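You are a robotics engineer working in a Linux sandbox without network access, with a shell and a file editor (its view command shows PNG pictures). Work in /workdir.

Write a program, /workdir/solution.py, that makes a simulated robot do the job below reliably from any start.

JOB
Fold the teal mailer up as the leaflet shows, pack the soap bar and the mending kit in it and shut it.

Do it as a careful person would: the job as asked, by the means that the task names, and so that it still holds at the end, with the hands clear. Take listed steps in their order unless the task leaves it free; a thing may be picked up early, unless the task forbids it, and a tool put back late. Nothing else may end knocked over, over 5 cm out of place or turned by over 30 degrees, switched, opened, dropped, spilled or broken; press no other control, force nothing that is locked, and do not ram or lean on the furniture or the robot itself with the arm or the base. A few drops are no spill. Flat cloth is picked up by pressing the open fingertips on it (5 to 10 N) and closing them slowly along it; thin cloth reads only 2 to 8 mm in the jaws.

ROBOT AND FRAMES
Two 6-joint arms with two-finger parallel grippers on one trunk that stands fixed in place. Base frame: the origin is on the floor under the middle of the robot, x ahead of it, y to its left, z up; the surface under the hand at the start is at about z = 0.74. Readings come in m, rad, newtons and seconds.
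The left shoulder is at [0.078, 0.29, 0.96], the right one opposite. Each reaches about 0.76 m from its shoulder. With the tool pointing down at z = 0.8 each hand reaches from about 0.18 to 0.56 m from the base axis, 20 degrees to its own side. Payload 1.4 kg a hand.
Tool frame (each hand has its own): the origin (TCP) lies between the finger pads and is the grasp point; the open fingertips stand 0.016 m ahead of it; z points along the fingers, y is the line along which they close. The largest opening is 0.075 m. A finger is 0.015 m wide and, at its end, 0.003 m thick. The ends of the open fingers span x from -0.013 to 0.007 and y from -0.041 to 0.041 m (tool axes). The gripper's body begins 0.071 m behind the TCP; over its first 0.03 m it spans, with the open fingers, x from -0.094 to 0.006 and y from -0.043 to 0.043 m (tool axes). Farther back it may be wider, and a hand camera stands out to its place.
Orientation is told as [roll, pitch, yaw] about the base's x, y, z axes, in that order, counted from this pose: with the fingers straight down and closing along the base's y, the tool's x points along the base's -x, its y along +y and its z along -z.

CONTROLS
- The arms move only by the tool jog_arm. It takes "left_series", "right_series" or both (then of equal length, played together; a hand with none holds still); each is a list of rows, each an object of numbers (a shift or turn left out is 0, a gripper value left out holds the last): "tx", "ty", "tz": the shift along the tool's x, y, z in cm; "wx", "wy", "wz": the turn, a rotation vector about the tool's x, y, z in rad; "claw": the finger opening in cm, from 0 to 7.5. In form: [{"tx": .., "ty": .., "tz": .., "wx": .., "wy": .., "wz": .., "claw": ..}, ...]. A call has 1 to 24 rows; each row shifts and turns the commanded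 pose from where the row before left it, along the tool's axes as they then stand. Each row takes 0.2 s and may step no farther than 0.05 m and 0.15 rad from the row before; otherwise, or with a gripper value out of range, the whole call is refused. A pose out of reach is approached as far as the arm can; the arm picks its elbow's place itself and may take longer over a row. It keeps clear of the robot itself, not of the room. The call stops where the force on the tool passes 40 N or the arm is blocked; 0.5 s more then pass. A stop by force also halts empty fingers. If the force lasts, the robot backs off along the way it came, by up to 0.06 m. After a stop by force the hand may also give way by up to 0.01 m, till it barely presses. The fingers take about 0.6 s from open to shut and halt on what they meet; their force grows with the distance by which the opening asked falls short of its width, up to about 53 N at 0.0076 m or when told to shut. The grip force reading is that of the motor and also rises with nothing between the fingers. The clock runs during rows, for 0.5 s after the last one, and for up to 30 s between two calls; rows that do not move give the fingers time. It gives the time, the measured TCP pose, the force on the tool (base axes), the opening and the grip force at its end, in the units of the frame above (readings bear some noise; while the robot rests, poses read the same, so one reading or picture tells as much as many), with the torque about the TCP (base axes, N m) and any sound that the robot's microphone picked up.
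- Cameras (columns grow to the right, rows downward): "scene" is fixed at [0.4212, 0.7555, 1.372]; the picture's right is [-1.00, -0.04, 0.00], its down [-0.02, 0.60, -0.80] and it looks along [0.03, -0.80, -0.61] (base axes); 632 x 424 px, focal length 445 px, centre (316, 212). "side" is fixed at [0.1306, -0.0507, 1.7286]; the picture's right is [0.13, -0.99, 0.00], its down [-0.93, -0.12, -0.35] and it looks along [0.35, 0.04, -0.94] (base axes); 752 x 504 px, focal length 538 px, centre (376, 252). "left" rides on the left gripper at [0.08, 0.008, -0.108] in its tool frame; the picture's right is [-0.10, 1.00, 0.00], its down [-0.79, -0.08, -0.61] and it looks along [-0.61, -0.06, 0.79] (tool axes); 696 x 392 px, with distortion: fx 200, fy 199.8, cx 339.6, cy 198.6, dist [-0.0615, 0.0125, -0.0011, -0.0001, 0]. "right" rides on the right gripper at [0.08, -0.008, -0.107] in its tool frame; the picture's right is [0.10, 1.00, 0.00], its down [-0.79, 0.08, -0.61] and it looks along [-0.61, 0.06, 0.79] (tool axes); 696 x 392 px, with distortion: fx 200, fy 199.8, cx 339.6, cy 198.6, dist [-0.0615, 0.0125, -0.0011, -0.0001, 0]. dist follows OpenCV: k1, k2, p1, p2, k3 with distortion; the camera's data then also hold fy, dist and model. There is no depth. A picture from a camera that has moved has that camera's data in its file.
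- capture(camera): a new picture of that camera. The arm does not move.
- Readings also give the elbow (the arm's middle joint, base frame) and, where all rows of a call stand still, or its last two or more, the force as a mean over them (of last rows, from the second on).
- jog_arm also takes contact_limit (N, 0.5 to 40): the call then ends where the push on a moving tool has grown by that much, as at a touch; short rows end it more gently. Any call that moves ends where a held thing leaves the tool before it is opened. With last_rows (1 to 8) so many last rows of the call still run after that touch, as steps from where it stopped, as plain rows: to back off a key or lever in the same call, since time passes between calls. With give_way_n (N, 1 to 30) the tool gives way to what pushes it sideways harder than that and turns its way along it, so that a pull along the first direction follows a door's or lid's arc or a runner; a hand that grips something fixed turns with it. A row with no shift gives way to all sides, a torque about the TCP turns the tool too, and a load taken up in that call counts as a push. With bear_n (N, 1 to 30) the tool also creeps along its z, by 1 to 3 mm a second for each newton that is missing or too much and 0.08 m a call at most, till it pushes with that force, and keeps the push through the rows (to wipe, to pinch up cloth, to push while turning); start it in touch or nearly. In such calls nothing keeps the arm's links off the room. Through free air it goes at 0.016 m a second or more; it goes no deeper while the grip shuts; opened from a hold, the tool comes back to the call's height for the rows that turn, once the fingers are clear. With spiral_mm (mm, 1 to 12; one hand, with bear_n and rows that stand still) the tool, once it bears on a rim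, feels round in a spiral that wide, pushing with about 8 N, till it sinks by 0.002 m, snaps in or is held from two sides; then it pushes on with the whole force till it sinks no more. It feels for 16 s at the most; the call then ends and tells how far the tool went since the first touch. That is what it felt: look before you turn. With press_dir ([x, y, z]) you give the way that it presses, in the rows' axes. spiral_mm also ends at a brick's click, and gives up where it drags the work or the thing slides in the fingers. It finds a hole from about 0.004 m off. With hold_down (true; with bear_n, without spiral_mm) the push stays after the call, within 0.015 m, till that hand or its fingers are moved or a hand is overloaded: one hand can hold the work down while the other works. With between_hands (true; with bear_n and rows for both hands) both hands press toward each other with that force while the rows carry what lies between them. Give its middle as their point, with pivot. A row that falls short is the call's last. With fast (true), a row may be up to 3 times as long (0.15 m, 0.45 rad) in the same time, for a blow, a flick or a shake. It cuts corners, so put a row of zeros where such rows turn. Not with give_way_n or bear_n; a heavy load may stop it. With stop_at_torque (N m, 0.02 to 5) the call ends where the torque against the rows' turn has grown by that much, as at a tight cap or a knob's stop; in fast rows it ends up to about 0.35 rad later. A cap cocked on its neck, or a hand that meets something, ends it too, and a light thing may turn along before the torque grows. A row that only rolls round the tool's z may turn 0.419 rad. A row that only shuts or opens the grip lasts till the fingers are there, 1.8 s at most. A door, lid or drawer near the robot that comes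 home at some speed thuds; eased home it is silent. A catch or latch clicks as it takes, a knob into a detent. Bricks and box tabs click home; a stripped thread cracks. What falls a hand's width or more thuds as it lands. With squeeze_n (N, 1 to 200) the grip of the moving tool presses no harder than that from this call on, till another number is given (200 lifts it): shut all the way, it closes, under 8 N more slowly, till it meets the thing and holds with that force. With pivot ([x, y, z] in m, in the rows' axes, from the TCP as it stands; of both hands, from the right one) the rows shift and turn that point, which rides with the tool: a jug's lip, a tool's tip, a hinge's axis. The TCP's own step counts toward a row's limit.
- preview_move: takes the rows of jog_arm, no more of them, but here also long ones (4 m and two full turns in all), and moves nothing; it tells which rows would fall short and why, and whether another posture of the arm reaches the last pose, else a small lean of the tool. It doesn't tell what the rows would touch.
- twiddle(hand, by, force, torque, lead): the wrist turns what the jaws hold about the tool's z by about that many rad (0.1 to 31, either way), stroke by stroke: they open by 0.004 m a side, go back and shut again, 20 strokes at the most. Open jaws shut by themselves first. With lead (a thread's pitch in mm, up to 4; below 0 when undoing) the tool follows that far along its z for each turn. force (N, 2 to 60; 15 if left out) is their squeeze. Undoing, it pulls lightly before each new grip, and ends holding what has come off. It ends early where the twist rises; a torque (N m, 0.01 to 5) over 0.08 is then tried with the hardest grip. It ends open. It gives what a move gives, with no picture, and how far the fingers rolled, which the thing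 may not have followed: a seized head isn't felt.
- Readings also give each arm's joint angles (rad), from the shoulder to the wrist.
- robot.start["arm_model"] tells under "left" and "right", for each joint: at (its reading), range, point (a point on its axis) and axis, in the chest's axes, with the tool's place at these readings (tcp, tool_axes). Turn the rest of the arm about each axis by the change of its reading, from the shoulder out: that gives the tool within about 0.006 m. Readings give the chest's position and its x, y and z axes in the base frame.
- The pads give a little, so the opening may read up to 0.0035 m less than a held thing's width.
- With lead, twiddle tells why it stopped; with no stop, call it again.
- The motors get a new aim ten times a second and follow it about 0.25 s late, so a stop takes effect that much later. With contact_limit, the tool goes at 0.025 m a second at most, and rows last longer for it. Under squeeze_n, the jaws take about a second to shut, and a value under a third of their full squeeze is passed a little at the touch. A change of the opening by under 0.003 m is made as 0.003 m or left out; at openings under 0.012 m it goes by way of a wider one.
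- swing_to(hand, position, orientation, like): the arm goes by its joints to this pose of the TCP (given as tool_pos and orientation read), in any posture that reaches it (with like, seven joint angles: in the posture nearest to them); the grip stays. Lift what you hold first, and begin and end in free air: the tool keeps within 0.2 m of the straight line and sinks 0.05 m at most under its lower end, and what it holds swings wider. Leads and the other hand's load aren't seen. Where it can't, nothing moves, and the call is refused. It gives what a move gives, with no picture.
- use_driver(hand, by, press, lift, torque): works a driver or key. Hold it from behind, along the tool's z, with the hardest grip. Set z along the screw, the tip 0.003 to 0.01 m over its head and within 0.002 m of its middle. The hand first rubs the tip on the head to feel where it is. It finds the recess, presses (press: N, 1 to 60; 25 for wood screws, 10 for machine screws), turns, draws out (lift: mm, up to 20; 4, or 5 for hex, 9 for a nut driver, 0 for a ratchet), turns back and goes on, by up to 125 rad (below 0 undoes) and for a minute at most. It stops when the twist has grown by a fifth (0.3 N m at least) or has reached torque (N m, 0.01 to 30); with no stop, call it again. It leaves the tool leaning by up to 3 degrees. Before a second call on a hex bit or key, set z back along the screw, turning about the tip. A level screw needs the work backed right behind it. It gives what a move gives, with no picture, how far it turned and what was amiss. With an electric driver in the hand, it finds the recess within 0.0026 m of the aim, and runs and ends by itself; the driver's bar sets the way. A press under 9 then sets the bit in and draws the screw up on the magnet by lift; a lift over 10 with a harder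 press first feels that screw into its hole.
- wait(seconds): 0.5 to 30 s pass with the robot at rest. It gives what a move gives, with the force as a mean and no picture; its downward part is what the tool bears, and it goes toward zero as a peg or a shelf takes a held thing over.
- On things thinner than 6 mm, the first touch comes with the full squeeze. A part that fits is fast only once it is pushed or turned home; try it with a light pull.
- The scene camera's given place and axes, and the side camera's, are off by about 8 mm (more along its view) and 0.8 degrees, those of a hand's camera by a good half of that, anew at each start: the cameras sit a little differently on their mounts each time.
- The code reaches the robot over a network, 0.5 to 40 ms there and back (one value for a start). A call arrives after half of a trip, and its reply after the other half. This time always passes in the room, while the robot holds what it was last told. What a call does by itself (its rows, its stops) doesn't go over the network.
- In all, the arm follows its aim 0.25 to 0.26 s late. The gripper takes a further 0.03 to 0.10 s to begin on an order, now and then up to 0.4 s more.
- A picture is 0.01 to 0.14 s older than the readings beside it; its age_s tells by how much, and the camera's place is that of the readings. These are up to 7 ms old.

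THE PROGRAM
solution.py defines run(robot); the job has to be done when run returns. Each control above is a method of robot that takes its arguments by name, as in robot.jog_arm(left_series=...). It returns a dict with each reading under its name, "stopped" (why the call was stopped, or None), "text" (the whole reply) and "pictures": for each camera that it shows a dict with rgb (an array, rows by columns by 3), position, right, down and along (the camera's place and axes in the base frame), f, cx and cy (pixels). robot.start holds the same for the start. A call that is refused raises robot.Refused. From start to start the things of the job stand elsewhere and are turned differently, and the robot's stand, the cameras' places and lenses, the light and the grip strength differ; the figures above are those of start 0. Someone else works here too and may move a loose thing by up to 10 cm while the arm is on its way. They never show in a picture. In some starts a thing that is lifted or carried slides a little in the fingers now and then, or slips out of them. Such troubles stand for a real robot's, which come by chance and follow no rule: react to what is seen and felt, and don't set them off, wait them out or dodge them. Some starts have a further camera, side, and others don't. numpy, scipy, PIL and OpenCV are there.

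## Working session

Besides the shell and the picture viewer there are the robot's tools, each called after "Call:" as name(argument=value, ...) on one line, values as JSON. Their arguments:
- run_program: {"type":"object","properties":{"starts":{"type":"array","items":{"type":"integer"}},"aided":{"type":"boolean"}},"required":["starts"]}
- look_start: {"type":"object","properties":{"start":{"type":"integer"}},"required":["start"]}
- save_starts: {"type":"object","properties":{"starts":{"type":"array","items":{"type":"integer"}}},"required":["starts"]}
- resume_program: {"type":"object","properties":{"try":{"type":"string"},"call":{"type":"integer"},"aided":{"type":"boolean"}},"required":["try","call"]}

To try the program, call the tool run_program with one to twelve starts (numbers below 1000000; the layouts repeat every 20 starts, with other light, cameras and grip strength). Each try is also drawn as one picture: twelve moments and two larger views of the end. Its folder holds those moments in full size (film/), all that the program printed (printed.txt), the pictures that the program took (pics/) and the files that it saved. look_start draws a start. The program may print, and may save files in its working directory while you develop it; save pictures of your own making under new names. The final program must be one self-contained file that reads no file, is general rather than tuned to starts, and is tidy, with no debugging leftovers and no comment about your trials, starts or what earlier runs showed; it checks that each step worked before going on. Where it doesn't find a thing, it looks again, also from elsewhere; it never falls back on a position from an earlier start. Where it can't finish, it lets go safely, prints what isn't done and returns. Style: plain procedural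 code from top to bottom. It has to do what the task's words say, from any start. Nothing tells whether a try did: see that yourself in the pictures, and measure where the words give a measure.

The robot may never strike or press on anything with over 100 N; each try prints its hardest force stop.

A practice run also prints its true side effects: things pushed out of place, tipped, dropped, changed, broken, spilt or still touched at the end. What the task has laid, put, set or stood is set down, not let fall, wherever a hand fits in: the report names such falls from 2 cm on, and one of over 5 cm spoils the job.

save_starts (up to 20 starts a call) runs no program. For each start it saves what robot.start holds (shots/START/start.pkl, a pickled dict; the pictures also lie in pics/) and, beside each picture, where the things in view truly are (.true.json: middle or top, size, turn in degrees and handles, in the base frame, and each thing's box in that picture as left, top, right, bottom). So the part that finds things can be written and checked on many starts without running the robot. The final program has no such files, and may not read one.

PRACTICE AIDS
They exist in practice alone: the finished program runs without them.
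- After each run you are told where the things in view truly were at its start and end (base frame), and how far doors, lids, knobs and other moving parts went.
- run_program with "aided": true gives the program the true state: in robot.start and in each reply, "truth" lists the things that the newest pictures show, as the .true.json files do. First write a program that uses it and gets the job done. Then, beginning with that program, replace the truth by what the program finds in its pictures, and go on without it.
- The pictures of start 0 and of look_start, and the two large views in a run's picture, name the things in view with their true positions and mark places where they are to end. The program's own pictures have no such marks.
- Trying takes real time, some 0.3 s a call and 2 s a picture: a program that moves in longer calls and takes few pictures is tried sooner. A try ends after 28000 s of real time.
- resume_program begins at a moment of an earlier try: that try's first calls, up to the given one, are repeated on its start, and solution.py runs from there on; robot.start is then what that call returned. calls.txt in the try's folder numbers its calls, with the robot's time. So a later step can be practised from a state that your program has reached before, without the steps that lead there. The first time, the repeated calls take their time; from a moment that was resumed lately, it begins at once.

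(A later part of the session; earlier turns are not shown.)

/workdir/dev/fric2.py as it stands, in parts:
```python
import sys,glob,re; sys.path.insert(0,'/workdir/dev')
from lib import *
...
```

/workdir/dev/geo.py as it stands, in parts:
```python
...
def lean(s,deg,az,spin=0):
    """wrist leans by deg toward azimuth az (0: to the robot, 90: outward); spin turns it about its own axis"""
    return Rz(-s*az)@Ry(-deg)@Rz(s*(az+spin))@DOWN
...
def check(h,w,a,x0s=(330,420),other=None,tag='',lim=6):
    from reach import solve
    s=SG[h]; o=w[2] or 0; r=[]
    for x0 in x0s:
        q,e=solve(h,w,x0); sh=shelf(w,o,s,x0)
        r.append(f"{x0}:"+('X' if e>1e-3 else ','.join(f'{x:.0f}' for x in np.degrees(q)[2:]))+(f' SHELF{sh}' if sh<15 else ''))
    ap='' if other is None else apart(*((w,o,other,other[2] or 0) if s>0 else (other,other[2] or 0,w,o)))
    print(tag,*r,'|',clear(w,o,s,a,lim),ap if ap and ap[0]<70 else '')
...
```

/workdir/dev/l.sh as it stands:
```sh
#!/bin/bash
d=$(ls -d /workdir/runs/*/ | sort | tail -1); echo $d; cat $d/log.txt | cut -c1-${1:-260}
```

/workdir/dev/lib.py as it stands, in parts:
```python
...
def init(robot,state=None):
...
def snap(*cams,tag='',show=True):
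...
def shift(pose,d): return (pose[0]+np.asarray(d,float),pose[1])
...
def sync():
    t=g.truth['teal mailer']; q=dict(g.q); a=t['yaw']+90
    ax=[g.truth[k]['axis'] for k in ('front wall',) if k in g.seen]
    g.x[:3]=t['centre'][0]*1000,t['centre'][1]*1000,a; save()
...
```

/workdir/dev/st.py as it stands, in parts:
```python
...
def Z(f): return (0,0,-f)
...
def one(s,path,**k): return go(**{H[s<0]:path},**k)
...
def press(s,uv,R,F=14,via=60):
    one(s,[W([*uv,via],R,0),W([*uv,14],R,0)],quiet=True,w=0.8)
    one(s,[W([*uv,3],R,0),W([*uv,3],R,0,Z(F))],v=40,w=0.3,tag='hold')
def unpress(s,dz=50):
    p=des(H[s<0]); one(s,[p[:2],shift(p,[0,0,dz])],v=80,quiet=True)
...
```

```bash
cd /workdir; dev/l.sh 190
```

```text
/workdir/runs/040_start0/
#78 hold R6,-44,-2 e-8,-6,-5 F0,0,-21 | F=21 B=66 Lbe=-1 Rt=16 Ri=2 Rfe=1 Rbe=-1 B+lid~66 | b 1,-2,1 y-1 t0
#79 under L-109,34,7 e-3,2,-3 F1,0,-1 | F=21 B=66 Lbe=-1 Rt=16 Ri=2 Rfe=1 Rbe=-1 B+lid~66 | b 1,-2,1 y-1 t0
#80 f L-20,34,35 e-5,2,-2 F6,-1,-8 | F=139 B=66 Lt=12 Lfe=-7 Lbe=-1 Rt=16 Rfe=-7 Rbe=-1 B+lid~66 | b 1,-2,1 y-1 t0
#81 snap scene  F=139 B=66 Lt=12 Lfe=-7 Lbe=-1 Rt=16 Rfe=-7 Rbe=-1 B+lid~66 | b 1,-2,1 y-1 t0
#82 ease L-86,33,42 e-1,1,-2 F0,0,-1 | F=71 B=66 Lt=12 Lfe=-1 Rt=16 Ri=2 Rfe=-1 Rbe=-1 B+lid~66 | b 1,-2,1 y-1 t0
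#84 snap scene  F=71 B=66 Lfe=-1 Lbe=-1 Rt=16 Ri=2 Rfe=-1 Rbe=-1 B+lid~66 | b 1,-2,1 y-1 t0
#87 ear L-52,55,33 e-12,-3,-3 F-1,0,-1 | F=55 B=66 Lt=12 Li=7 Lfe=154 Lbe=-1 Rt=16 Rfe=-1 Rbe=-1 | b 0,0,1 y0 t0
#88 snap scene  F=55 B=66 Lt=12 Li=7 Lfe=155 Lbe=-1 Rt=16 Rfe=-1 Rbe=-1 | b 0,0,1 y0 t0
#89 ease L-39,109,35 e-2,-1,-2 F0,1,1 | F=55 B=66 Lt=12 Li=7 Lfe=79 Lbe=-1 Rt=16 Rfe=-1 Rbe=-1 | b 0,0,1 y0 t0
#92 ear L51,60,39 e8,2,2 F1,-1,-1 | F=55 B=52 Lt=12 Lfe=79 Lbe=137 Lw=19 Rt=16 Rfe=-1 Rbe=-1 B+lid~52 | b 0,0,1 y0 t0
#93 snap scene  F=55 B=52 Lt=12 Lfe=79 Lbe=137 Lw=19 Rt=16 Rfe=-1 Rbe=-1 B+lid~52 | b 0,0,1 y0 t0
#94 ease L41,109,37 e1,-1,-1 F-1,1,1 | F=55 B=54 Lt=12 Li=7 Lfe=79 Lbe=70 Lw=19 Rt=16 Rfe=-1 Rbe=-1 B+lid~54 | b 0,0,1 y0 t0
#98 snap scene  B=54 Lt=12 Li=7 Lfe=79 Lbe=70 Lw=19 Rt=16 Ri=2 Rfe=-1 F~55 B+lid~54 | b 0,0,1 y0 t0
#100 hold L-4,32,4 e-4,2,1 F0,0,-17 | F=55 B=54 Lt=12 Li=7 Lfe=79 Lbe=70 Lw=19 Rt=16 Ri=2 Rfe=-1 B+lid~54 | b 0,0,1 y0 t0
#102 ear R-62,-58,35 e-13,0,-4 F-1,1,-1 | F=48 B=54 Lt=12 Li=7 Lfe=79 Lbe=70 Rt=16 Ri=2 Rfe=158 Rbe=-1 | b 0,0,1 y0 t0
#103 snap scene  F=48 B=54 Lt=12 Li=7 Lfe=79 Lbe=70 Rt=16 Ri=2 Rfe=158 Rbe=-1 | b 0,0,1 y0 t0
#104 ease R-51,-111,40 e-3,-1,0 F0,1,0 | F=55 B=54 Lt=12 Li=7 Lfe=79 Lbe=70 Rt=16 Ri=2 Rfe=81 Rbe=-1 | b 0,0,1 y0 t0
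#107 ear R56,-61,37 e5,-3,-1 F1,1,-1 | F=55 B=50 Lt=12 Lfe=79 Lbe=70 Rt=16 Rfe=81 Rbe=139 B+lid~49 | b 0,0,1 y0 t0
#108 snap scene  F=55 B=49 Lt=12 Lfe=79 Lbe=70 Rt=16 Rfe=81 Rbe=139 B+lid~49 | b 0,0,1 y0 t0
#109 ease R49,-109,40 e0,1,0 F-1,-1,1 | F=55 B=53 Lt=12 Lfe=79 Lbe=70 Rt=16 Ri=2 Rfe=81 Rbe=71 B+lid~53 | b 0,0,1 y0 t0
#112 snap scene  F=55 B=53 Lfe=79 Lbe=70 Rt=16 Ri=2 Rfe=81 Rbe=71 B+lid~53 | b 0,0,1 y0 t0
```

View /workdir/v/m0.png

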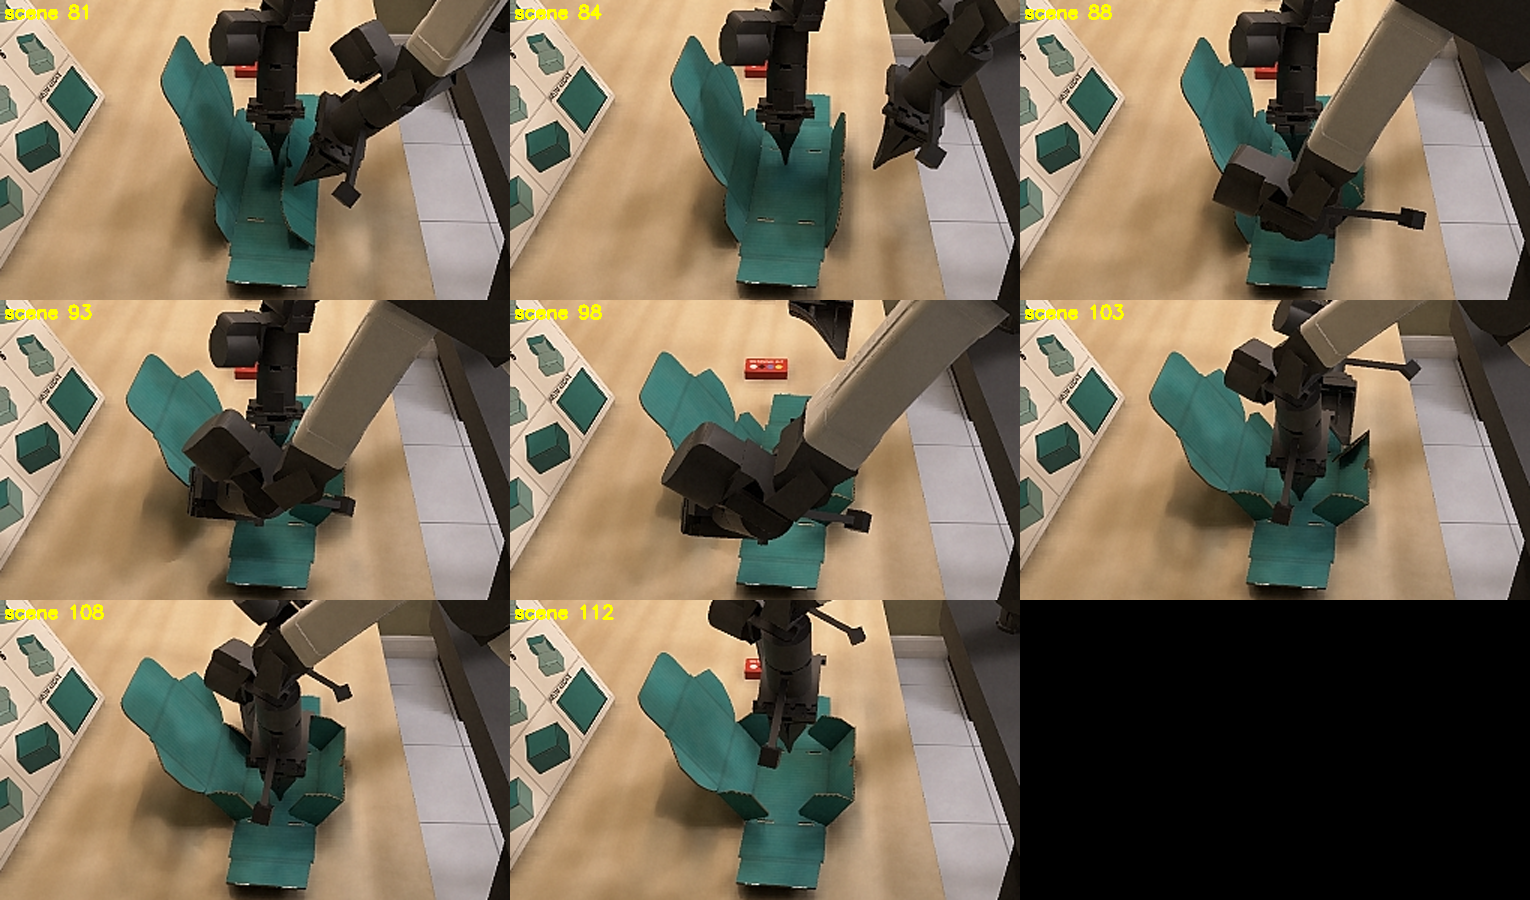

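```bash
cd /workdir; cat >> dev/st.py <<'E'
def earpt(dl,b=76,l=38,h=52): return np.array([54+h*sd(dl)-l*sd(b)*cd(dl),85+l*cd(b),1.5+h*cd(dl)+l*sd(b)*sd(dl)])
def vpress(s,dl,F=0,dz=0,b=76):
    p=earpt(dl,b); return W([0,s*p[1],p[2]+dz],lean(s,12,90,-90),min(2*p[0]-3,75),Z(F),(-1.5,0,16))
def roll(s,o,Tt,tilt,w=None,d=42,F=(0,0),p=22,u=-8):
    a=o+Tt; q=np.array([88+63.4*cd(o)+6.6*cd(o+Tt/2)+d*cd(a)+1.5*sd(a),1.5+63.4*sd(o)+6.6*sd(o+Tt/2)+d*sd(a)-1.5*cd(a)])
    if w is None: w=min((90.5-q[0])/cd(tilt),75)
    return W([u,s*q[0],q[1]],T(s,tilt,p),w,(0,-s*F[0],-F[1]),(0,-s*w/2,16))
ROLL=[(15,25,55,0,50,(0,-1),8),(40,25,55,0,48,(1,-1),10),(65,30,55,0,45,(1.5,0),14),(90,40,55,15,42,(2,0),18),(92,65,50,45,42,(2,1)),(92,90,38,None,42,(2.5,1.5)),(90,115,27,None,42,(3,1.5)),(90,140,16,None,42,(3,1.5)),(90,160,8,None,42,(3,1)),(90,176,3,None,42,(3,1))]
def repush():
    press(1,(0,30),lean(1,25,90,-90),18,90)
    def fp(al):
        n=np.array([sd(al),0,cd(al)]); e=np.array([-cd(al),0,sd(al)])
        return W(np.array([-54,-30,1.5])+50*e-5*n,lean(-1,40,25,-90),0,n*max(al-60,0)/12)
    go(right=[shift(fp(35),[-10,0,60]),fp(35)],quiet=True); go(right=[fp(a) for a in(55,75,95)],v=60,tag='F'); go(right=[fp(75),fp(55),shift(fp(55),[-20,-30,50])],v=40,tag='F')
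    def bp(al,v=-55):
        n=np.array([-sd(al),0,cd(al)]); e=np.array([cd(al),0,sd(al)])
        return W(np.array([54,v,1.5])+60*e-8*n,T(-1,62,0),0,n*max(al-60,0)/15)
    go(right=[W([-20,-190,100],T(-1,50,5),0),W([115,-170,60],T(-1,55,5),0),bp(35,-140),bp(35)],quiet=True); go(right=[bp(a) for a in(55,75,95)],v=60,tag='B'); go(right=[bp(75),bp(55),bp(55,-160)],v=40,tag='B')
    go(right=W([0,-180,120],lean(-1,25,90,-50),69),quiet=True); unpress(1,90); snap('scene'); sync()
def vhold(s,dl):
    one(s,[vpress(s,dl,0,50),vpress(s,dl,0,8)],quiet=True); snap('scene',H[s<0])
    one(s,[vpress(s,dl),vpress(s,dl,5)],v=30,w=0.3,tag='touch')
    one(s,[vpress(s,dl*.66,7),vpress(s,dl*.33,10),vpress(s,0,13)],v=10,w=0.3,hold=1,tag='draw'); snap('scene')
def side(s):
    R=T(s,55,8)
    one(s,[W([-8,s*230,80],R,0),W([-8,s*238,20],R,0)],quiet=True)
    one(s,[W([-8,s*232,6],R,0),W([-8,s*208,6],R,0)],v=40,w=0.3,tag='under')
    for i,r in enumerate(ROLL):
        one(s,roll(s,*r),v=50,w=0.4,tag=f'r{r[0]},{r[1]}')
        if i in(3,5,7,9): snap('scene')
    p=des(H[s<0]); one(s,(p[0],p[1],0,p[3]),hold=4,tag='shut'); snap('scene',H[s<0])
E
cd dev; cat > r7.py <<'E'
from st import *
A=dict(Rt=15,Ri=2,B=90,F=90,Lw=0,Lfe=88,Lbe=88,Rfe=78,Rbe=72)
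X=(410,440)
for dl in (22,0): check('right',vpress(-1,dl),dict(A,B=90-dl,F=90-dl),X,tag=f'v{dl}')
for r in ROLL: w=roll(1,*r); check('left',w,dict(A,Lo=r[0],Lt=r[1]/2,Li=r[1]/2),X,vpress(-1,0),tag=f'{r[:2]} w{w[2]:.0f}',lim=3)
E
python r7.py; cd ..; cat > solution.py <<'E'
import sys; sys.path.insert(0,'/workdir/dev')
from st import *
def run(robot):
    init(robot,('040_start0',112)); sync(); repush()
    go(left=W([-10,170,130],T(1,40,10),0),quiet=True); vhold(-1,20)
E
```

```text
v22 410:94,44,80,-59 440:85,48,80,-61 | f/Rfe 0, f/Rbe 1 
v0 410:95,42,80,-59 440:86,46,80,-61 | f/Rfe -0, f/Rbe 1 
(15, 25) w0 410:112,25,35,-2 440:103,28,35,-1 | f/Li -4 
(40, 25) w0 410:117,18,36,10 440:109,22,36,10 | f/Li -2 
(65, 30) w0 410:125,1,40,27 440:117,5,40,26 | f/Li -2 
(90, 40) w15 410:130,-18,47,41 440:122,-13,46,40 | f/Li -1 
(92, 65) w45 410:133,-24,56,42 440:126,-20,55,41 | f/Lfe 1, f/Lo -4, f/Lt -1, f/Li -1 
(92, 90) w65 410:130,-14,67,37 440:122,-10,66,35 | f/Lfe 1, f/Lo 1, f/Li -1 
(90, 115) w52 410:125,-4,77,34 440:117,-0,76,33 | f/Lfe 2, f/Lo 1, f/Li -1 
(90, 140) w38 410:119,5,88,33 440:112,8,87,31 | f/Lbe 3, f/Lfe 2, f/Lo 1, f/Li -0 
(90, 160) w25 410:115,11,95,32 440:108,14,94,30 | f/Lbe 3, f/Lfe 2, f/Lo 1, f/Li -0 
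(90, 176) w14 410:113,15,100,32 440:105,18,99,30 | f/Lbe 2, f/Lfe 2, f/Lo 1, g/Lo 2, f/Li -0, g/Lt 1, g/Li 0 (69, 'body/body')
```

Call:
resume_program(try="040_start0", call=112, aided=true)

```text
start 0: the program ran to its end; ended at 242 s after 19 calls; force stops 0; side effects: mailer right front ear is still touched; picture: runs/041_start0/film.png
truly, at the start (base frame, m): teal mailer middle [0.369, -0.019, 0.741], turned -100.0 degrees; soap bar middle [0.449, 0.33, 0.749], turned 41.0 degrees; teal mailer inside top [0.373, -0.02, 0.743], turned -100.0 degrees; mending kit middle [0.491, -0.334, 0.749], turned -180.0 degrees; teal mailer right outer wall middle [0.347, -0.137, 0.741], turned to -0.0 degrees (shut 90.0, open 0.0); teal mailer right front ear middle [0.266, -0.111, 0.741], turned to -0.0 degrees (shut 90.0, open 0.0); teal mailer right wall top middle [0.341, -0.171, 0.741], turned to 0.0 degrees (shut 90.0, open 0.0); teal mailer right inner wall middle [0.335, -0.205, 0.741], turned to 0.0 degrees (shut 90.0, open 0.0); teal mailer left front ear middle [0.306, 0.103, 0.741], turned to -0.0 degrees (shut 90.0, open 0.0); teal mailer right back ear middle [0.432, -0.141, 0.741], turned to 0.0 degrees (shut 90.0, open 0.0); teal mailer front wall middle [0.285, -0.004, 0.741], turned to 0.0 degrees (shut 90.0, open 0.0); teal mailer left wall top middle [0.397, 0.133, 0.741], turned to 0.0 degrees (shut 90.0, open 0.0); teal mailer left outer wall middle [0.391, 0.099, 0.741], turned to -0.0 degrees (shut 90.0, open 0.0); teal mailer left inner wall middle [0.403, 0.167, 0.741], turned to 0.0 degrees (shut 90.0, open 0.0); teal mailer back wall middle [0.453, -0.035, 0.741], turned to -0.0 degrees (shut 90.0, open 0.0);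 teal mailer right lid wing middle [0.518, -0.148, 0.741], turned to 0.0 degrees (shut 90.0, open 0.0)
truly, at the end (base frame, m): teal mailer middle [0.444, -0.001, 0.741], turned -90.0 degrees; soap bar middle [0.449, 0.33, 0.749], turned 41.0 degrees; teal mailer inside top [0.448, -0.001, 0.743], turned -90.0 degrees; mending kit middle [0.491, -0.334, 0.749], turned -180.0 degrees; teal mailer right outer wall middle [0.445, -0.121, 0.742], turned to 0.2 degrees (shut 90.0, open 0.0); teal mailer right front ear middle [0.401, -0.081, 0.778], turned to 103.5 degrees (shut 90.0, open 0.0); teal mailer right wall top middle [0.445, -0.156, 0.743], turned to 15.2 degrees (shut 90.0, open 0.0); teal mailer right inner wall middle [0.446, -0.189, 0.753], turned to 1.5 degrees (shut 90.0, open 0.0); teal mailer right back ear middle [0.49, -0.098, 0.777], turned to 58.2 degrees (shut 90.0, open 0.0); teal mailer front wall middle [0.378, -0.002, 0.77], turned to 67.3 degrees (shut 90.0, open 0.0); teal mailer left lid wing middle [0.53, 0.098, 0.853], turned to 18.7 degrees (shut 90.0, open 0.0); teal mailer left inner wall middle [0.443, 0.186, 0.754], turned to 6.8 degrees (shut 90.0, open 0.0); teal mailer left front ear middle [0.4, 0.088, 0.778], turned to 78.9 degrees (shut 90.0, open 0.0); teal mailer left wall top middle [0.444, 0.154, 0.743], turned to 11.9 degrees (shut 90.0, open 0.0); teal mailer left back ear middle [0.487, 0.092, 0.777], turned to 69.7 degrees (shut 90.0, open 0.0); teal mailer right lid wing middle [0.538, -0.101, 0.85], turned to -1.2 degrees (shut 90.0, open 0.0)
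truly, parts that move: teal mailer right outer wall turns from 90 (shut) to 0 (open) degrees: -0 at the start, -0 to 0.5 on the way, 0.2 at the end; teal mailer right front ear turns from 90 (shut) to 0 (open) degrees: -0 at the start, -7.3 to 157.8 on the way, 103.5 at the end; teal mailer right wall top turns from 90 (shut) to 0 (open) degrees: 0 at the start, 0 to 15.7 on the way, 15.2 at the end; teal mailer right inner wall turns from 90 (shut) to 0 (open) degrees: 0 at the start, 0 to 1.8 on the way, 1.5 at the end; teal mailer left front ear turns from 90 (shut) to 0 (open) degrees: -0 at the start, -7.3 to 154.7 on the way, 78.9 at the end; teal mailer right back ear turns from 90 (shut) to 0 (open) degrees: 0 at the start, -1.2 to 139.1 on the way, 58.2 at the end; teal mailer front wall turns from 90 (shut) to 0 (open) degrees: 0 at the start, 0 to 139.1 on the way, 67.3 at the end; teal mailer left wall top turns from 90 (shut) to 0 (open) degrees: 0 at the start, 0 to 12 on the way, 11.9 at the end
```

```bash
cd /workdir; dev/l.sh 190
```

```text
/workdir/runs/041_start0/
#114 hold L-4,32,4 e-4,2,1 F0,0,-17 | F=55 B=53 Lt=12 Lfe=79 Lbe=70 Rt=16 Ri=2 Rfe=81 Rbe=71 B+lid~53 | b 0,0,1 y0 t0
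#116 F R-55,-30,54 e0,0,2 F5,1,-4 | F=93 B=53 Lt=12 Li=7 Lfe=79 Lbe=70 Rt=16 Rfe=81 Rbe=71 | b 1,0,1 y0 t0
#117 F R-108,-60,89 e-1,0,0 F1,0,-2 | F=72 B=53 Lt=12 Li=7 Lfe=79 Lbe=70 Lw=19 Rfe=81 Rbe=71 B+lid~53 | b 1,0,1 y0 t0
#120 B R69,-70,47 e12,-15,-15 F-5,3,0 | F=72 B=86 lid=-11 Lo=1 Lt=12 Lfe=79 Lbe=70 Rt=15 Rfe=81 Rbe=70 Rw=-7 B+lid~75 | b 2,1,3 y2 t1
#121 B R94,-159,46 e-1,1,0 F0,0,0 | F=72 B=67 Lt=12 Lfe=79 Lbe=70 Rt=15 Ri=2 Rfe=81 Rbe=70 Rw=-1 B+lid~67 | b 5,2,1 y3 t0
#124 snap scene  F=72 B=67 Lfe=79 Lbe=70 Lw=19 Rt=15 Ri=2 Rfe=81 Rbe=70 Rw=-1 B+lid~67 | b 5,2,1 y3 t0
#128 snap scene right  F=72 B=67 Lt=12 Li=7 Lfe=79 Lw=19 Rt=15 Ri=2 Rfe=81 Rbe=70 Rw=-1 B+lid~67 | b 0,0,1 y0 t0
#129 touch R-7,-100,59 e-7,-4,-3 F0,0,-4 o71.8 | F=72 B=72 Lt=12 Li=7 Lfe=79 Lw=19 Rt=15 Ri=2 Rfe=81 Rbe=65 Rw=-1 B+lid~71 | b 0,0,2 y0 t0
#130 draw R-29,-114,16 e-29,-18,-37 F0,0,0 o31.5 | F=67 Lt=12 Li=7 Lfe=79 Lbe=70 Lw=19 Rt=15 Ri=2 Rfe=104 Rbe=58 Rw=-1 B~71 B+lid~70 | b 1,2,1 y1 t0
#131 snap scene  F=67 Lt=12 Li=7 Lfe=79 Lbe=70 Lw=19 Rt=15 Ri=2 Rfe=104 Rbe=58 Rw=-1 B~71 B+lid~70 | b 1,2,1 y1 t0
```

View /workdir/v/m0.png

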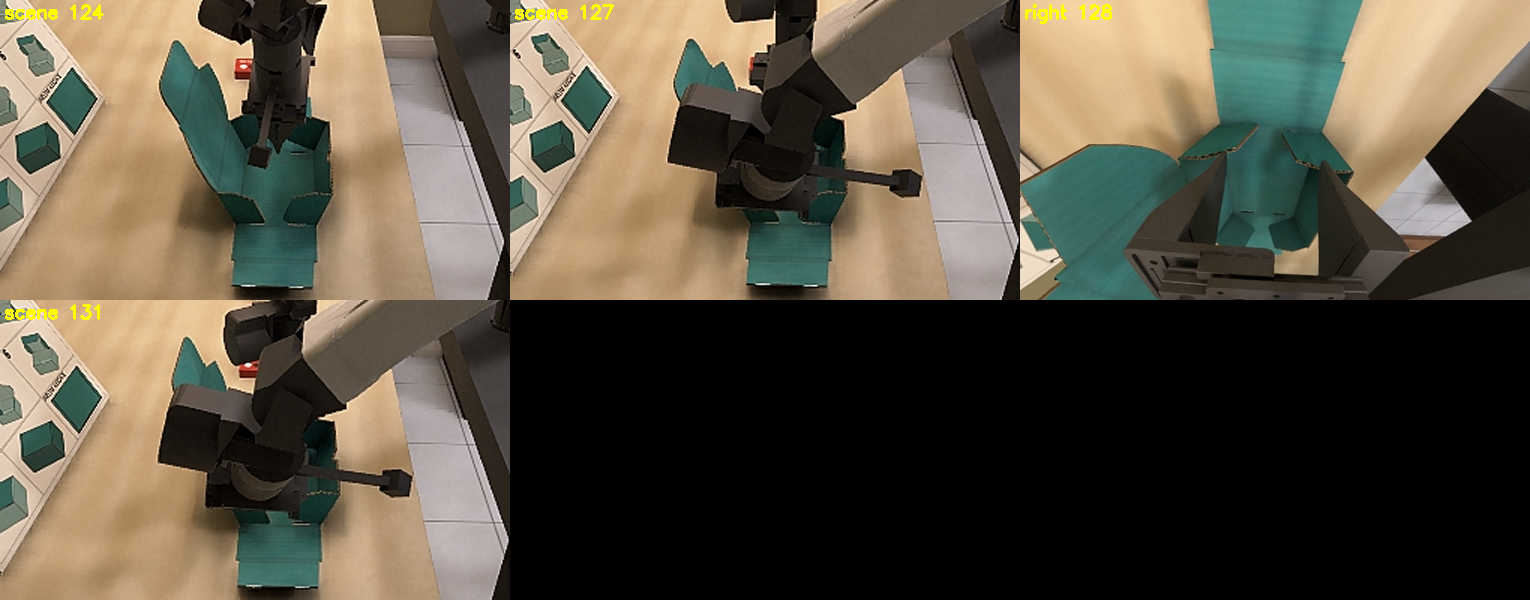

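```bash
cd /workdir; ls; ls runs | tail -5; wc -l dev/*.py; cat dev/lib.py
```

```text
dev
pics
runs
shots
solution.py
start0
v
037_start0
038_start0
039_start0
040_start0
041_start0
   66 dev/fit.py
   17 dev/fric.py
    8 dev/fric2.py
   91 dev/geo.py
   25 dev/kin.py
  227 dev/lib.py
   11 dev/r1.py
   12 dev/r2.py
   14 dev/r3.py
   17 dev/r4.py
   10 dev/r5.py
   13 dev/r6.py
    5 dev/r7.py
   26 dev/reach.py
  142 dev/st.py
   17 dev/top.py
   27 dev/util.py
  728 total
import numpy as np, cv2, pickle, time, os
from scipy.spatial.transform import Rotation as Rot
from kin import *
import fit as F
from util import proj
np.set_printoptions(suppress=True,linewidth=200,precision=1)
DOWN=np.diag([-1.,1,-1]); H=('left','right'); D=np.radians
class G: pass
g=G()
def log(*a):
    with open('log.txt','a') as f: print(*a,file=f)
def rv(v): return Rot.from_rotvec(v).as_matrix()
def vec(R): return Rot.from_matrix(R).as_rotvec()
def rz(a): return rv([0,0,a])
def Rx(a): return rv([D(a),0,0])
def Ry(a): return rv([0,D(a),0])
def Rz(a): return rv([0,0,D(a)])
def unit(v): v=np.asarray(v,float); return v/np.linalg.norm(v)
def meas(h,r=None):
    r=r or g.r
    return np.array(r[h+'_tool_pos']), Rot.from_euler('xyz',r[h+'_orientation']).as_matrix()@DOWN
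def qmeas(h): return ik(g.A[h],*meas(h),np.array(g.r[h+'_joint angles'])[IDX])[0]
KEEP=('A','q','claw','r','truth','x','S','C','n','seen','qd','b','F')
def init(robot,state=None):
    g.robot=robot; g.pics=[]
    if robot is not None: cv2.imwrite("/workdir/v/m0.png",np.zeros((8,8,3),np.uint8))
    if state:
        st=pickle.load(open(f'/workdir/runs/{state[0]}/state_{state[1]}.pkl','rb'))
        for k in st: setattr(g,k,st[k])
        if 'qd' not in st: g.qd={h:qmeas(h) for h in H}; g.b={h:g.q[h]-g.qd[h] for h in H}; g.F={h:np.zeros(6) for h in H}
        return
    g.r=robot.start; g.n=0; g.truth={}; note(g.r)
    g.A={h:arm(g.r,h) for h in H}; g.q={h:qmeas(h) for h in H}; g.claw={h:75 for h in H}
    g.qd=dict(g.q); g.b={h:np.zeros(6) for h in H}; g.F={h:np.zeros(6) for h in H}
    t=g.truth['teal mailer']; g.x=np.zeros(37); g.x[:3]=t['centre'][0]*1000,t['centre'][1]*1000,t['yaw']+90
    g.S=np.diag(np.r_[[1,1,.5],2*([1.2]*6+[5]*3+[.5]*3+[.8]*3+[1.]*2)]**2)
    g.C={}
    for h in H:
        p=g.r['pictures'][h]; tp,tR=meas(h); m=F.mount(p,tp,tR,g.r[h+'_opening'])
        g.C[h]=(m[0],m[1]+m[2])
def save():
    d={k:getattr(g,k) for k in KEEP}; d['r']={k:v for k,v in g.r.items() if k not in('pictures',)}
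    pickle.dump(d,open(f'state_{g.n}.pkl','wb'))
def note(r):
    g.seen=set()
    for t in r.get('truth',[]) or []:
        n=t['name'].replace('teal mailer ',''); g.truth[n]=t; g.seen.add(n)
SH={'front wall':'F','back wall':'B','lid':'lid','tuck flap':'tuck'}
for s,S in (('left','L'),('right','R')):
    for a,b in (('outer wall','o'),('wall top','t'),('inner wall','i'),('front ear','fe'),('back ear','be'),('lid wing','w')): SH[s+' '+a]=S+b
def angles():
    s=' '.join(f"{SH[n]}={g.truth[n]['now']:.0f}" for n in SH if n in g.seen and abs(g.truth[n]['now'])>=1)
    for k,ears,sg in (('F','front ear',-1),('B','back ear',1),('B+lid','lid wing',1)):
        e=[(S,g.truth[n+' '+ears]) for n,S in(('left',1),('right',-1)) if n+' '+ears in g.seen]
        if e and not any(SH[n]==k for n in g.seen if n in SH):
            a=Rz(g.x[2]).T@np.array(e[0][1]['axis'])*e[0][0]; a=np.degrees(np.arctan2(sg*a[2],a[0]))
            if abs(a)>=1: s+=f" {k}~{a:.0f}"
    if 'teal mailer' in g.seen:
        t=g.truth['teal mailer']; p=Rz(g.x[2]).T@(np.array(t['centre'])*1000-[g.x[0],g.x[1],740])
        s+=f" | b {p[0]:.0f},{p[1]:.0f},{p[2]:.0f} y{t['yaw']+90-g.x[2]:.0f} t{t['tilt']}"
    return s
def par(h,x=None):
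    x=g.x if x is None else x
    return x[3:20] if h=='left' else x[20:37]
def sag(h,q):
    p,R,J,pt,_=fk(g.A[h],q,True); c=p+R@[-0.04,0,-0.11]
    s=np.zeros(6)
    for i in (3,4): s[i]=0.75*J[3:,i]@np.cross(c-pt[i],[0,0,-8.8])
    return s
def q2M(h,q,x=None):
    x=g.x if x is None else x; y=par(h,x)
    p,R=fk(g.A[h],q+D(y[:6]+sag(h,q))); M=Rz(x[2])
    B=rv(D([y[15],y[16],0])); o=g.A[h]['pt'][0]*1000
    return M.T@(o+B@(p*1000-o)+y[6:9]-[x[0],x[1],740]),M.T@B@R
def M2q(h,pose,q0):
    y=par(h); M=Rz(g.x[2])
    B=rv(D([y[15],y[16],0])); o=g.A[h]['pt'][0]*1000
    q,e=ik(g.A[h],(o+B.T@(M@pose[0]+[g.x[0],g.x[1],740]-y[6:9]-o))/1000,B.T@M@pose[1],q0)
    return np.clip(q-D(y[:6]+sag(h,q)),g.A[h]['rng'][:,0]+0.01,g.A[h]['rng'][:,1]-0.01),e
def camM(h,q,x=None):
    p,R=q2M(h,q,x); y=par(h,x)
    return R@rv(D(y[9:12]))@g.C[h][0], p+R@(g.C[h][1]+y[12:15])
def now(h): return q2M(h,qmeas(h))
def cmd(h): return q2M(h,g.q[h])
def frame(z,y=None,x=None):
    z=unit(z)
    if y is not None: x=unit(np.cross(y,z)); y=np.cross(z,x)
    else: y=unit(np.cross(z,x)); x=np.cross(y,z)
    return np.stack([x,y,z],1)
TIP=(0,0,16)
def P(p,R,tip=TIP): return np.asarray(p,float)-R@np.asarray(tip,float),R
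def at(pose,tip=TIP): return pose[0]+pose[1]@np.asarray(tip,float)
def call(name,**k):
    r=getattr(g.robot,name)(**k); g.n+=1; note(r)
    if 'left_tool_pos' in r: g.r=r
    return r
def interp(a,b,t): return a[0]+(b[0]-a[0])*t, a[1]@rv(vec(a[1].T@b[1])*t)
KP=np.array([75,72,75,10,10,10.]); DEAD=D([0.22,0.85,0.7,0.47,0.42,0.27])
def W(p,R,o=None,F=(0,0,0),tip=TIP):
    """waypoint: TCP place, axes, opening, wrench about the TCP"""
    r=R@np.asarray(tip,float); F=np.asarray(F,float)
    return (np.asarray(p,float)-r,R,o,np.r_[F,np.cross(r,F)/1000])
def full(w,h): return (w[0],w[1],w[2] if len(w)>2 and w[2] is not None else None,w[3] if len(w)>3 else np.zeros(6))
def des(h): return q2M(h,g.qd[h])+(g.claw[h],g.F[h])
def jcmd(h,q,Fw,b):
    J=fk(g.A[h],q,True)[2]; M=Rz(g.x[2])
    return np.clip(q+J.T@np.r_[M@Fw[:3],M@Fw[3:]]/KP+b,g.A[h]['rng'][:,0]+0.005,g.A[h]['rng'][:,1]-0.005)
def go(left=None,right=None,v=150,w=0.7,lc=None,rc=None,tag='',hold=0,quiet=False,**kw):
    paths={h:([p] if isinstance(p,tuple) else list(p)) for h,p in zip(H,(left,right)) if p is not None}
    for h,c in zip(H,(lc,rc)):
        if c is not None:
            g.claw[h]=c
            if h not in paths: paths[h]=[des(h)]
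    n=max(len(p) for p in paths.values())
    for h in paths: paths[h]=[full(x,h) for x in paths[h]+[paths[h][-1]]*(n-len(paths[h]))]
    seq={h:[] for h in paths}; cur={h:des(h) for h in paths}
    for i in range(n):
        k=1
        for h in paths:
            a,b=cur[h],paths[h][i]; q1,e=M2q(h,b,g.qd[h])
            k=max(k,np.linalg.norm(b[0]-a[0])/min(v*0.2,34),np.linalg.norm(vec(a[1].T@b[1]))/min(w*0.2,0.11),np.linalg.norm(b[3][:3]-a[3][:3])/3,abs(q1-g.qd[h]).max()/(w*0.2))
        k=int(np.ceil(k-1e-6))
        for h in paths:
            a,b=cur[h],paths[h][i]; c0=g.claw[h]; c1=c0 if b[2] is None else b[2]
            for j in range(k):
                t=(j+1)/k; q,e=M2q(h,interp(a,b,t),g.qd[h])
                if e>0.004: log('UNREACHABLE',h,i,e,np.degrees(q)); raise SystemExit
                g.b[h]=np.clip(g.b[h]+6*(q-g.qd[h]),-DEAD,DEAD); g.qd[h]=q; g.F[h]=a[3]+(b[3]-a[3])*t
                seq[h].append((jcmd(h,q,g.F[h],g.b[h]),c0+(c1-c0)*t))
            cur[h]=b; g.claw[h]=c1
    for h in seq: seq[h]+=[seq[h][-1]]*hold
    return play(seq,tag,quiet,**kw)
def play(seq,tag='',quiet=False,**kw):
    N=len(next(iter(seq.values())))
    for s in range(0,N,24):
        args={}; old=dict(g.q)
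        for h in seq:
            rows=[]; a=fk(g.A[h],g.q[h])
            for qq,c in seq[h][s:s+24]:
                b=fk(g.A[h],qq); t=a[1].T@(b[0]-a[0])*100; w_=vec(a[1].T@b[1])
                row=dict(tx=t[0],ty=t[1],tz=t[2],wx=w_[0],wy=w_[1],wz=w_[2],claw=c/10)
                rows.append({k:float(x) for k,x in row.items()}); a=b; g.q[h]=qq
            args[h+'_series']=rows
        r=call('jog_arm',**args,**kw)
        extra=[l for l in r['text'].split('\n') if not l.startswith(('time','left_','right_','chest','left joints','right joints','stops so'))]
        if (not quiet and s+24>=N) or extra: report(tag,list(seq),extra)
        save()
        if r['stopped'] or any('short' in l or 'reach' in l for l in extra): log(*extra); raise SystemExit
    return r
def felt(h):
    """force that the tool puts on the world, from the joints' give"""
    q=qmeas(h); J=fk(g.A[h],q,True)[2][:3]; J=J+np.cross(fk(g.A[h],q,True)[2][3:].T,meas(h)[1]@[0,0,0.016]).T
    w=1/(DEAD*KP); return Rz(g.x[2]).T@np.linalg.lstsq((J*w).T,(g.q[h]-g.b[h]-q)*KP*w,rcond=None)[0]
def report(tag='',hands=H,extra=()):
    s=f"#{g.n} {tag}"
    for h in hands:
        p=at(now(h)); e=p-at(des(h)); Fo=felt(h)
        c=lambda v:','.join(str(int(round(x))) for x in v)
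        s+=f" {h[0].upper()}{c(p)} e{c(e)} F{c(Fo)}"+(f" o{g.r[h+'_opening']*1000:.1f}" if 0.3<g.r[h+'_opening']*1000<74 else '')
    log(' '.join((s+' | '+angles()).split()),*[e[:110] for e in extra])
def snap(*cams,tag='',show=True):
    for c in cams:
        r=call('capture',camera=c); p=r['pictures'][c]
        pickle.dump(dict(pic=p,cam=c,r={k:v for k,v in g.r.items() if k not in('pictures','text')},truth=r.get('truth'),tag=tag),open(f'pic_{g.n:03d}.pkl','wb'))
        im=p['rgb']
        if c not in H:
            q=proj(p,(np.array([g.x[0],g.x[1],780])+Rz(g.x[2])@[40,0,0])/1000); x=int(np.clip(q[0]-170,0,im.shape[1]-340)); y=int(np.clip(q[1]-110,0,im.shape[0]-200))
            im=im[y:y+200,x:x+340]
        else: im=im[:320,70:620]
        if show: g.pics.append((c,f'{g.n} {tag}',im))
    if show: log(f'#{g.n} snap',*cams,tag,angles()); montage()
    save(); return p
def montage(cols=3):
    w,h=510,300; ims=[]
    for c,t,im in g.pics:
        im=cv2.resize(im,(w,h),interpolation=cv2.INTER_CUBIC).copy(); cv2.putText(im,c+' '+t,(4,18),0,0.6,(255,255,0),2); ims.append(im)
    for k in range(0,len(ims),12):
        a=ims[k:k+12]
        while len(a)%cols: a.append(0*ims[0])
        cv2.imwrite(f'/workdir/v/m{k//12}.png',np.vstack([np.hstack(a[i:i+cols]) for i in range(0,len(a),cols)])[...,::-1])
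PN=F.samples(F.half)
def look(h,show=False,update=True,sel=None,rads=(25,15,8,4,2,2)):
    p=snap(h,show=show); q=qmeas(h); R0,t0=camM(h,q)
    Pp,Nn=PN
    if sel is not None: k=sel(Pp); Pp,Nn=Pp[k],Nn[k]
    R,t,n,m=F.fit(p,R0,t0,Pp,Nn,rads)
    y=par(h); Rt=R@(rv(D(y[9:12]))@g.C[h][0]).T; pose=(t-Rt@(g.C[h][1]+y[12:15]),Rt)
    def res(x):
        Rc,tc=camM(h,q,x); a=Rc.T@(at(q2M(h,q,x))-tc)
        return np.r_[t+R@a-(tc+Rc@a),np.degrees(vec(R@Rc.T))]
    e=res(g.x); log(f'#{g.n} look {h} n={n} m={m:.2f} err',e)
    a=at(pose)-t; B=np.zeros((6,6)); B[:3,:3]=np.cross(np.eye(3),a).T/100; B[:3,3:]=np.eye(3); B[3:,:3]=np.eye(3)*0.573; Cv=B@F.fit.cov@B.T
    if update and m<0.3:
        x0=g.x.copy(); x=x0.copy()
        for _ in range(2):
            e=res(x); J=np.stack([(e-res(x+d*0.01))/0.01 for d in np.eye(37)],1)
            K=g.S@J.T@np.linalg.inv(J@g.S@J.T+np.diag([.4,.4,.2,.02,.02,.02])+Cv); x=x0+K@(e+J@(x-x0))
        g.S=g.S-K@J@g.S; g.x=x; save()
    return pose
def shift(pose,d): return (pose[0]+np.asarray(d,float),pose[1])
def turn(pose,c,R): c=np.asarray(c,float); return (c+R@(pose[0]-c),R@pose[1])+tuple(pose[2:3])
def settle(h,pose,n=2,tol=0.7,tip=TIP,**k):
    go(**{h:pose},**k)
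    for _ in range(n):
        a=now(h); e=at(pose,tip)-at(a,tip); dR=pose[1]@a[1].T
        if np.abs(e).max()<tol: break
        c=cmd(h); go(**{h:P(at(c,tip)+e,dR@c[1],tip)},hold=1,quiet=True)
def calibrate():
    for a,b,ya,t in ((-40,190,-20,10),(50,140,70,-20),(-10,120,0,-30),(20,170,-50,0)):
        go(left=P([a,b,90],Rx(t)@Rz(-ya)@DOWN),right=P([a,-b,90],Rx(-t)@Rz(ya)@DOWN),hold=2,quiet=True)
        look('left'); look('right')

def tips(h):
    p=now(h); o=g.r[h+'_opening']*500+2
    return at(p,(0,-o,16)),at(p,(0,o,16))
def rep(h): log('   -y',tips(h)[0],'+y',tips(h)[1],'grip',g.r[h+'_grip_force'])

SG={'left':1,'right':-1}
def both(f,**k): return go(left=f(1),right=f(-1),**k)
def T(s,tilt=0,pitch=0,yaw=0): return Rx(-s*tilt)@Ry(-pitch)@Rz(s*yaw)@DOWN
def sync():
    t=g.truth['teal mailer']; q=dict(g.q); a=t['yaw']+90
    ax=[g.truth[k]['axis'] for k in ('front wall',) if k in g.seen]
    g.x[:3]=t['centre'][0]*1000,t['centre'][1]*1000,a; save()
def up(d=25,hands=H,**k): go(**{h:shift(now(h),[0,0,d]) for h in hands},quiet=True,**k)
def sd(a): return np.sin(D(a))
def cd(a): return np.cos(D(a))
```

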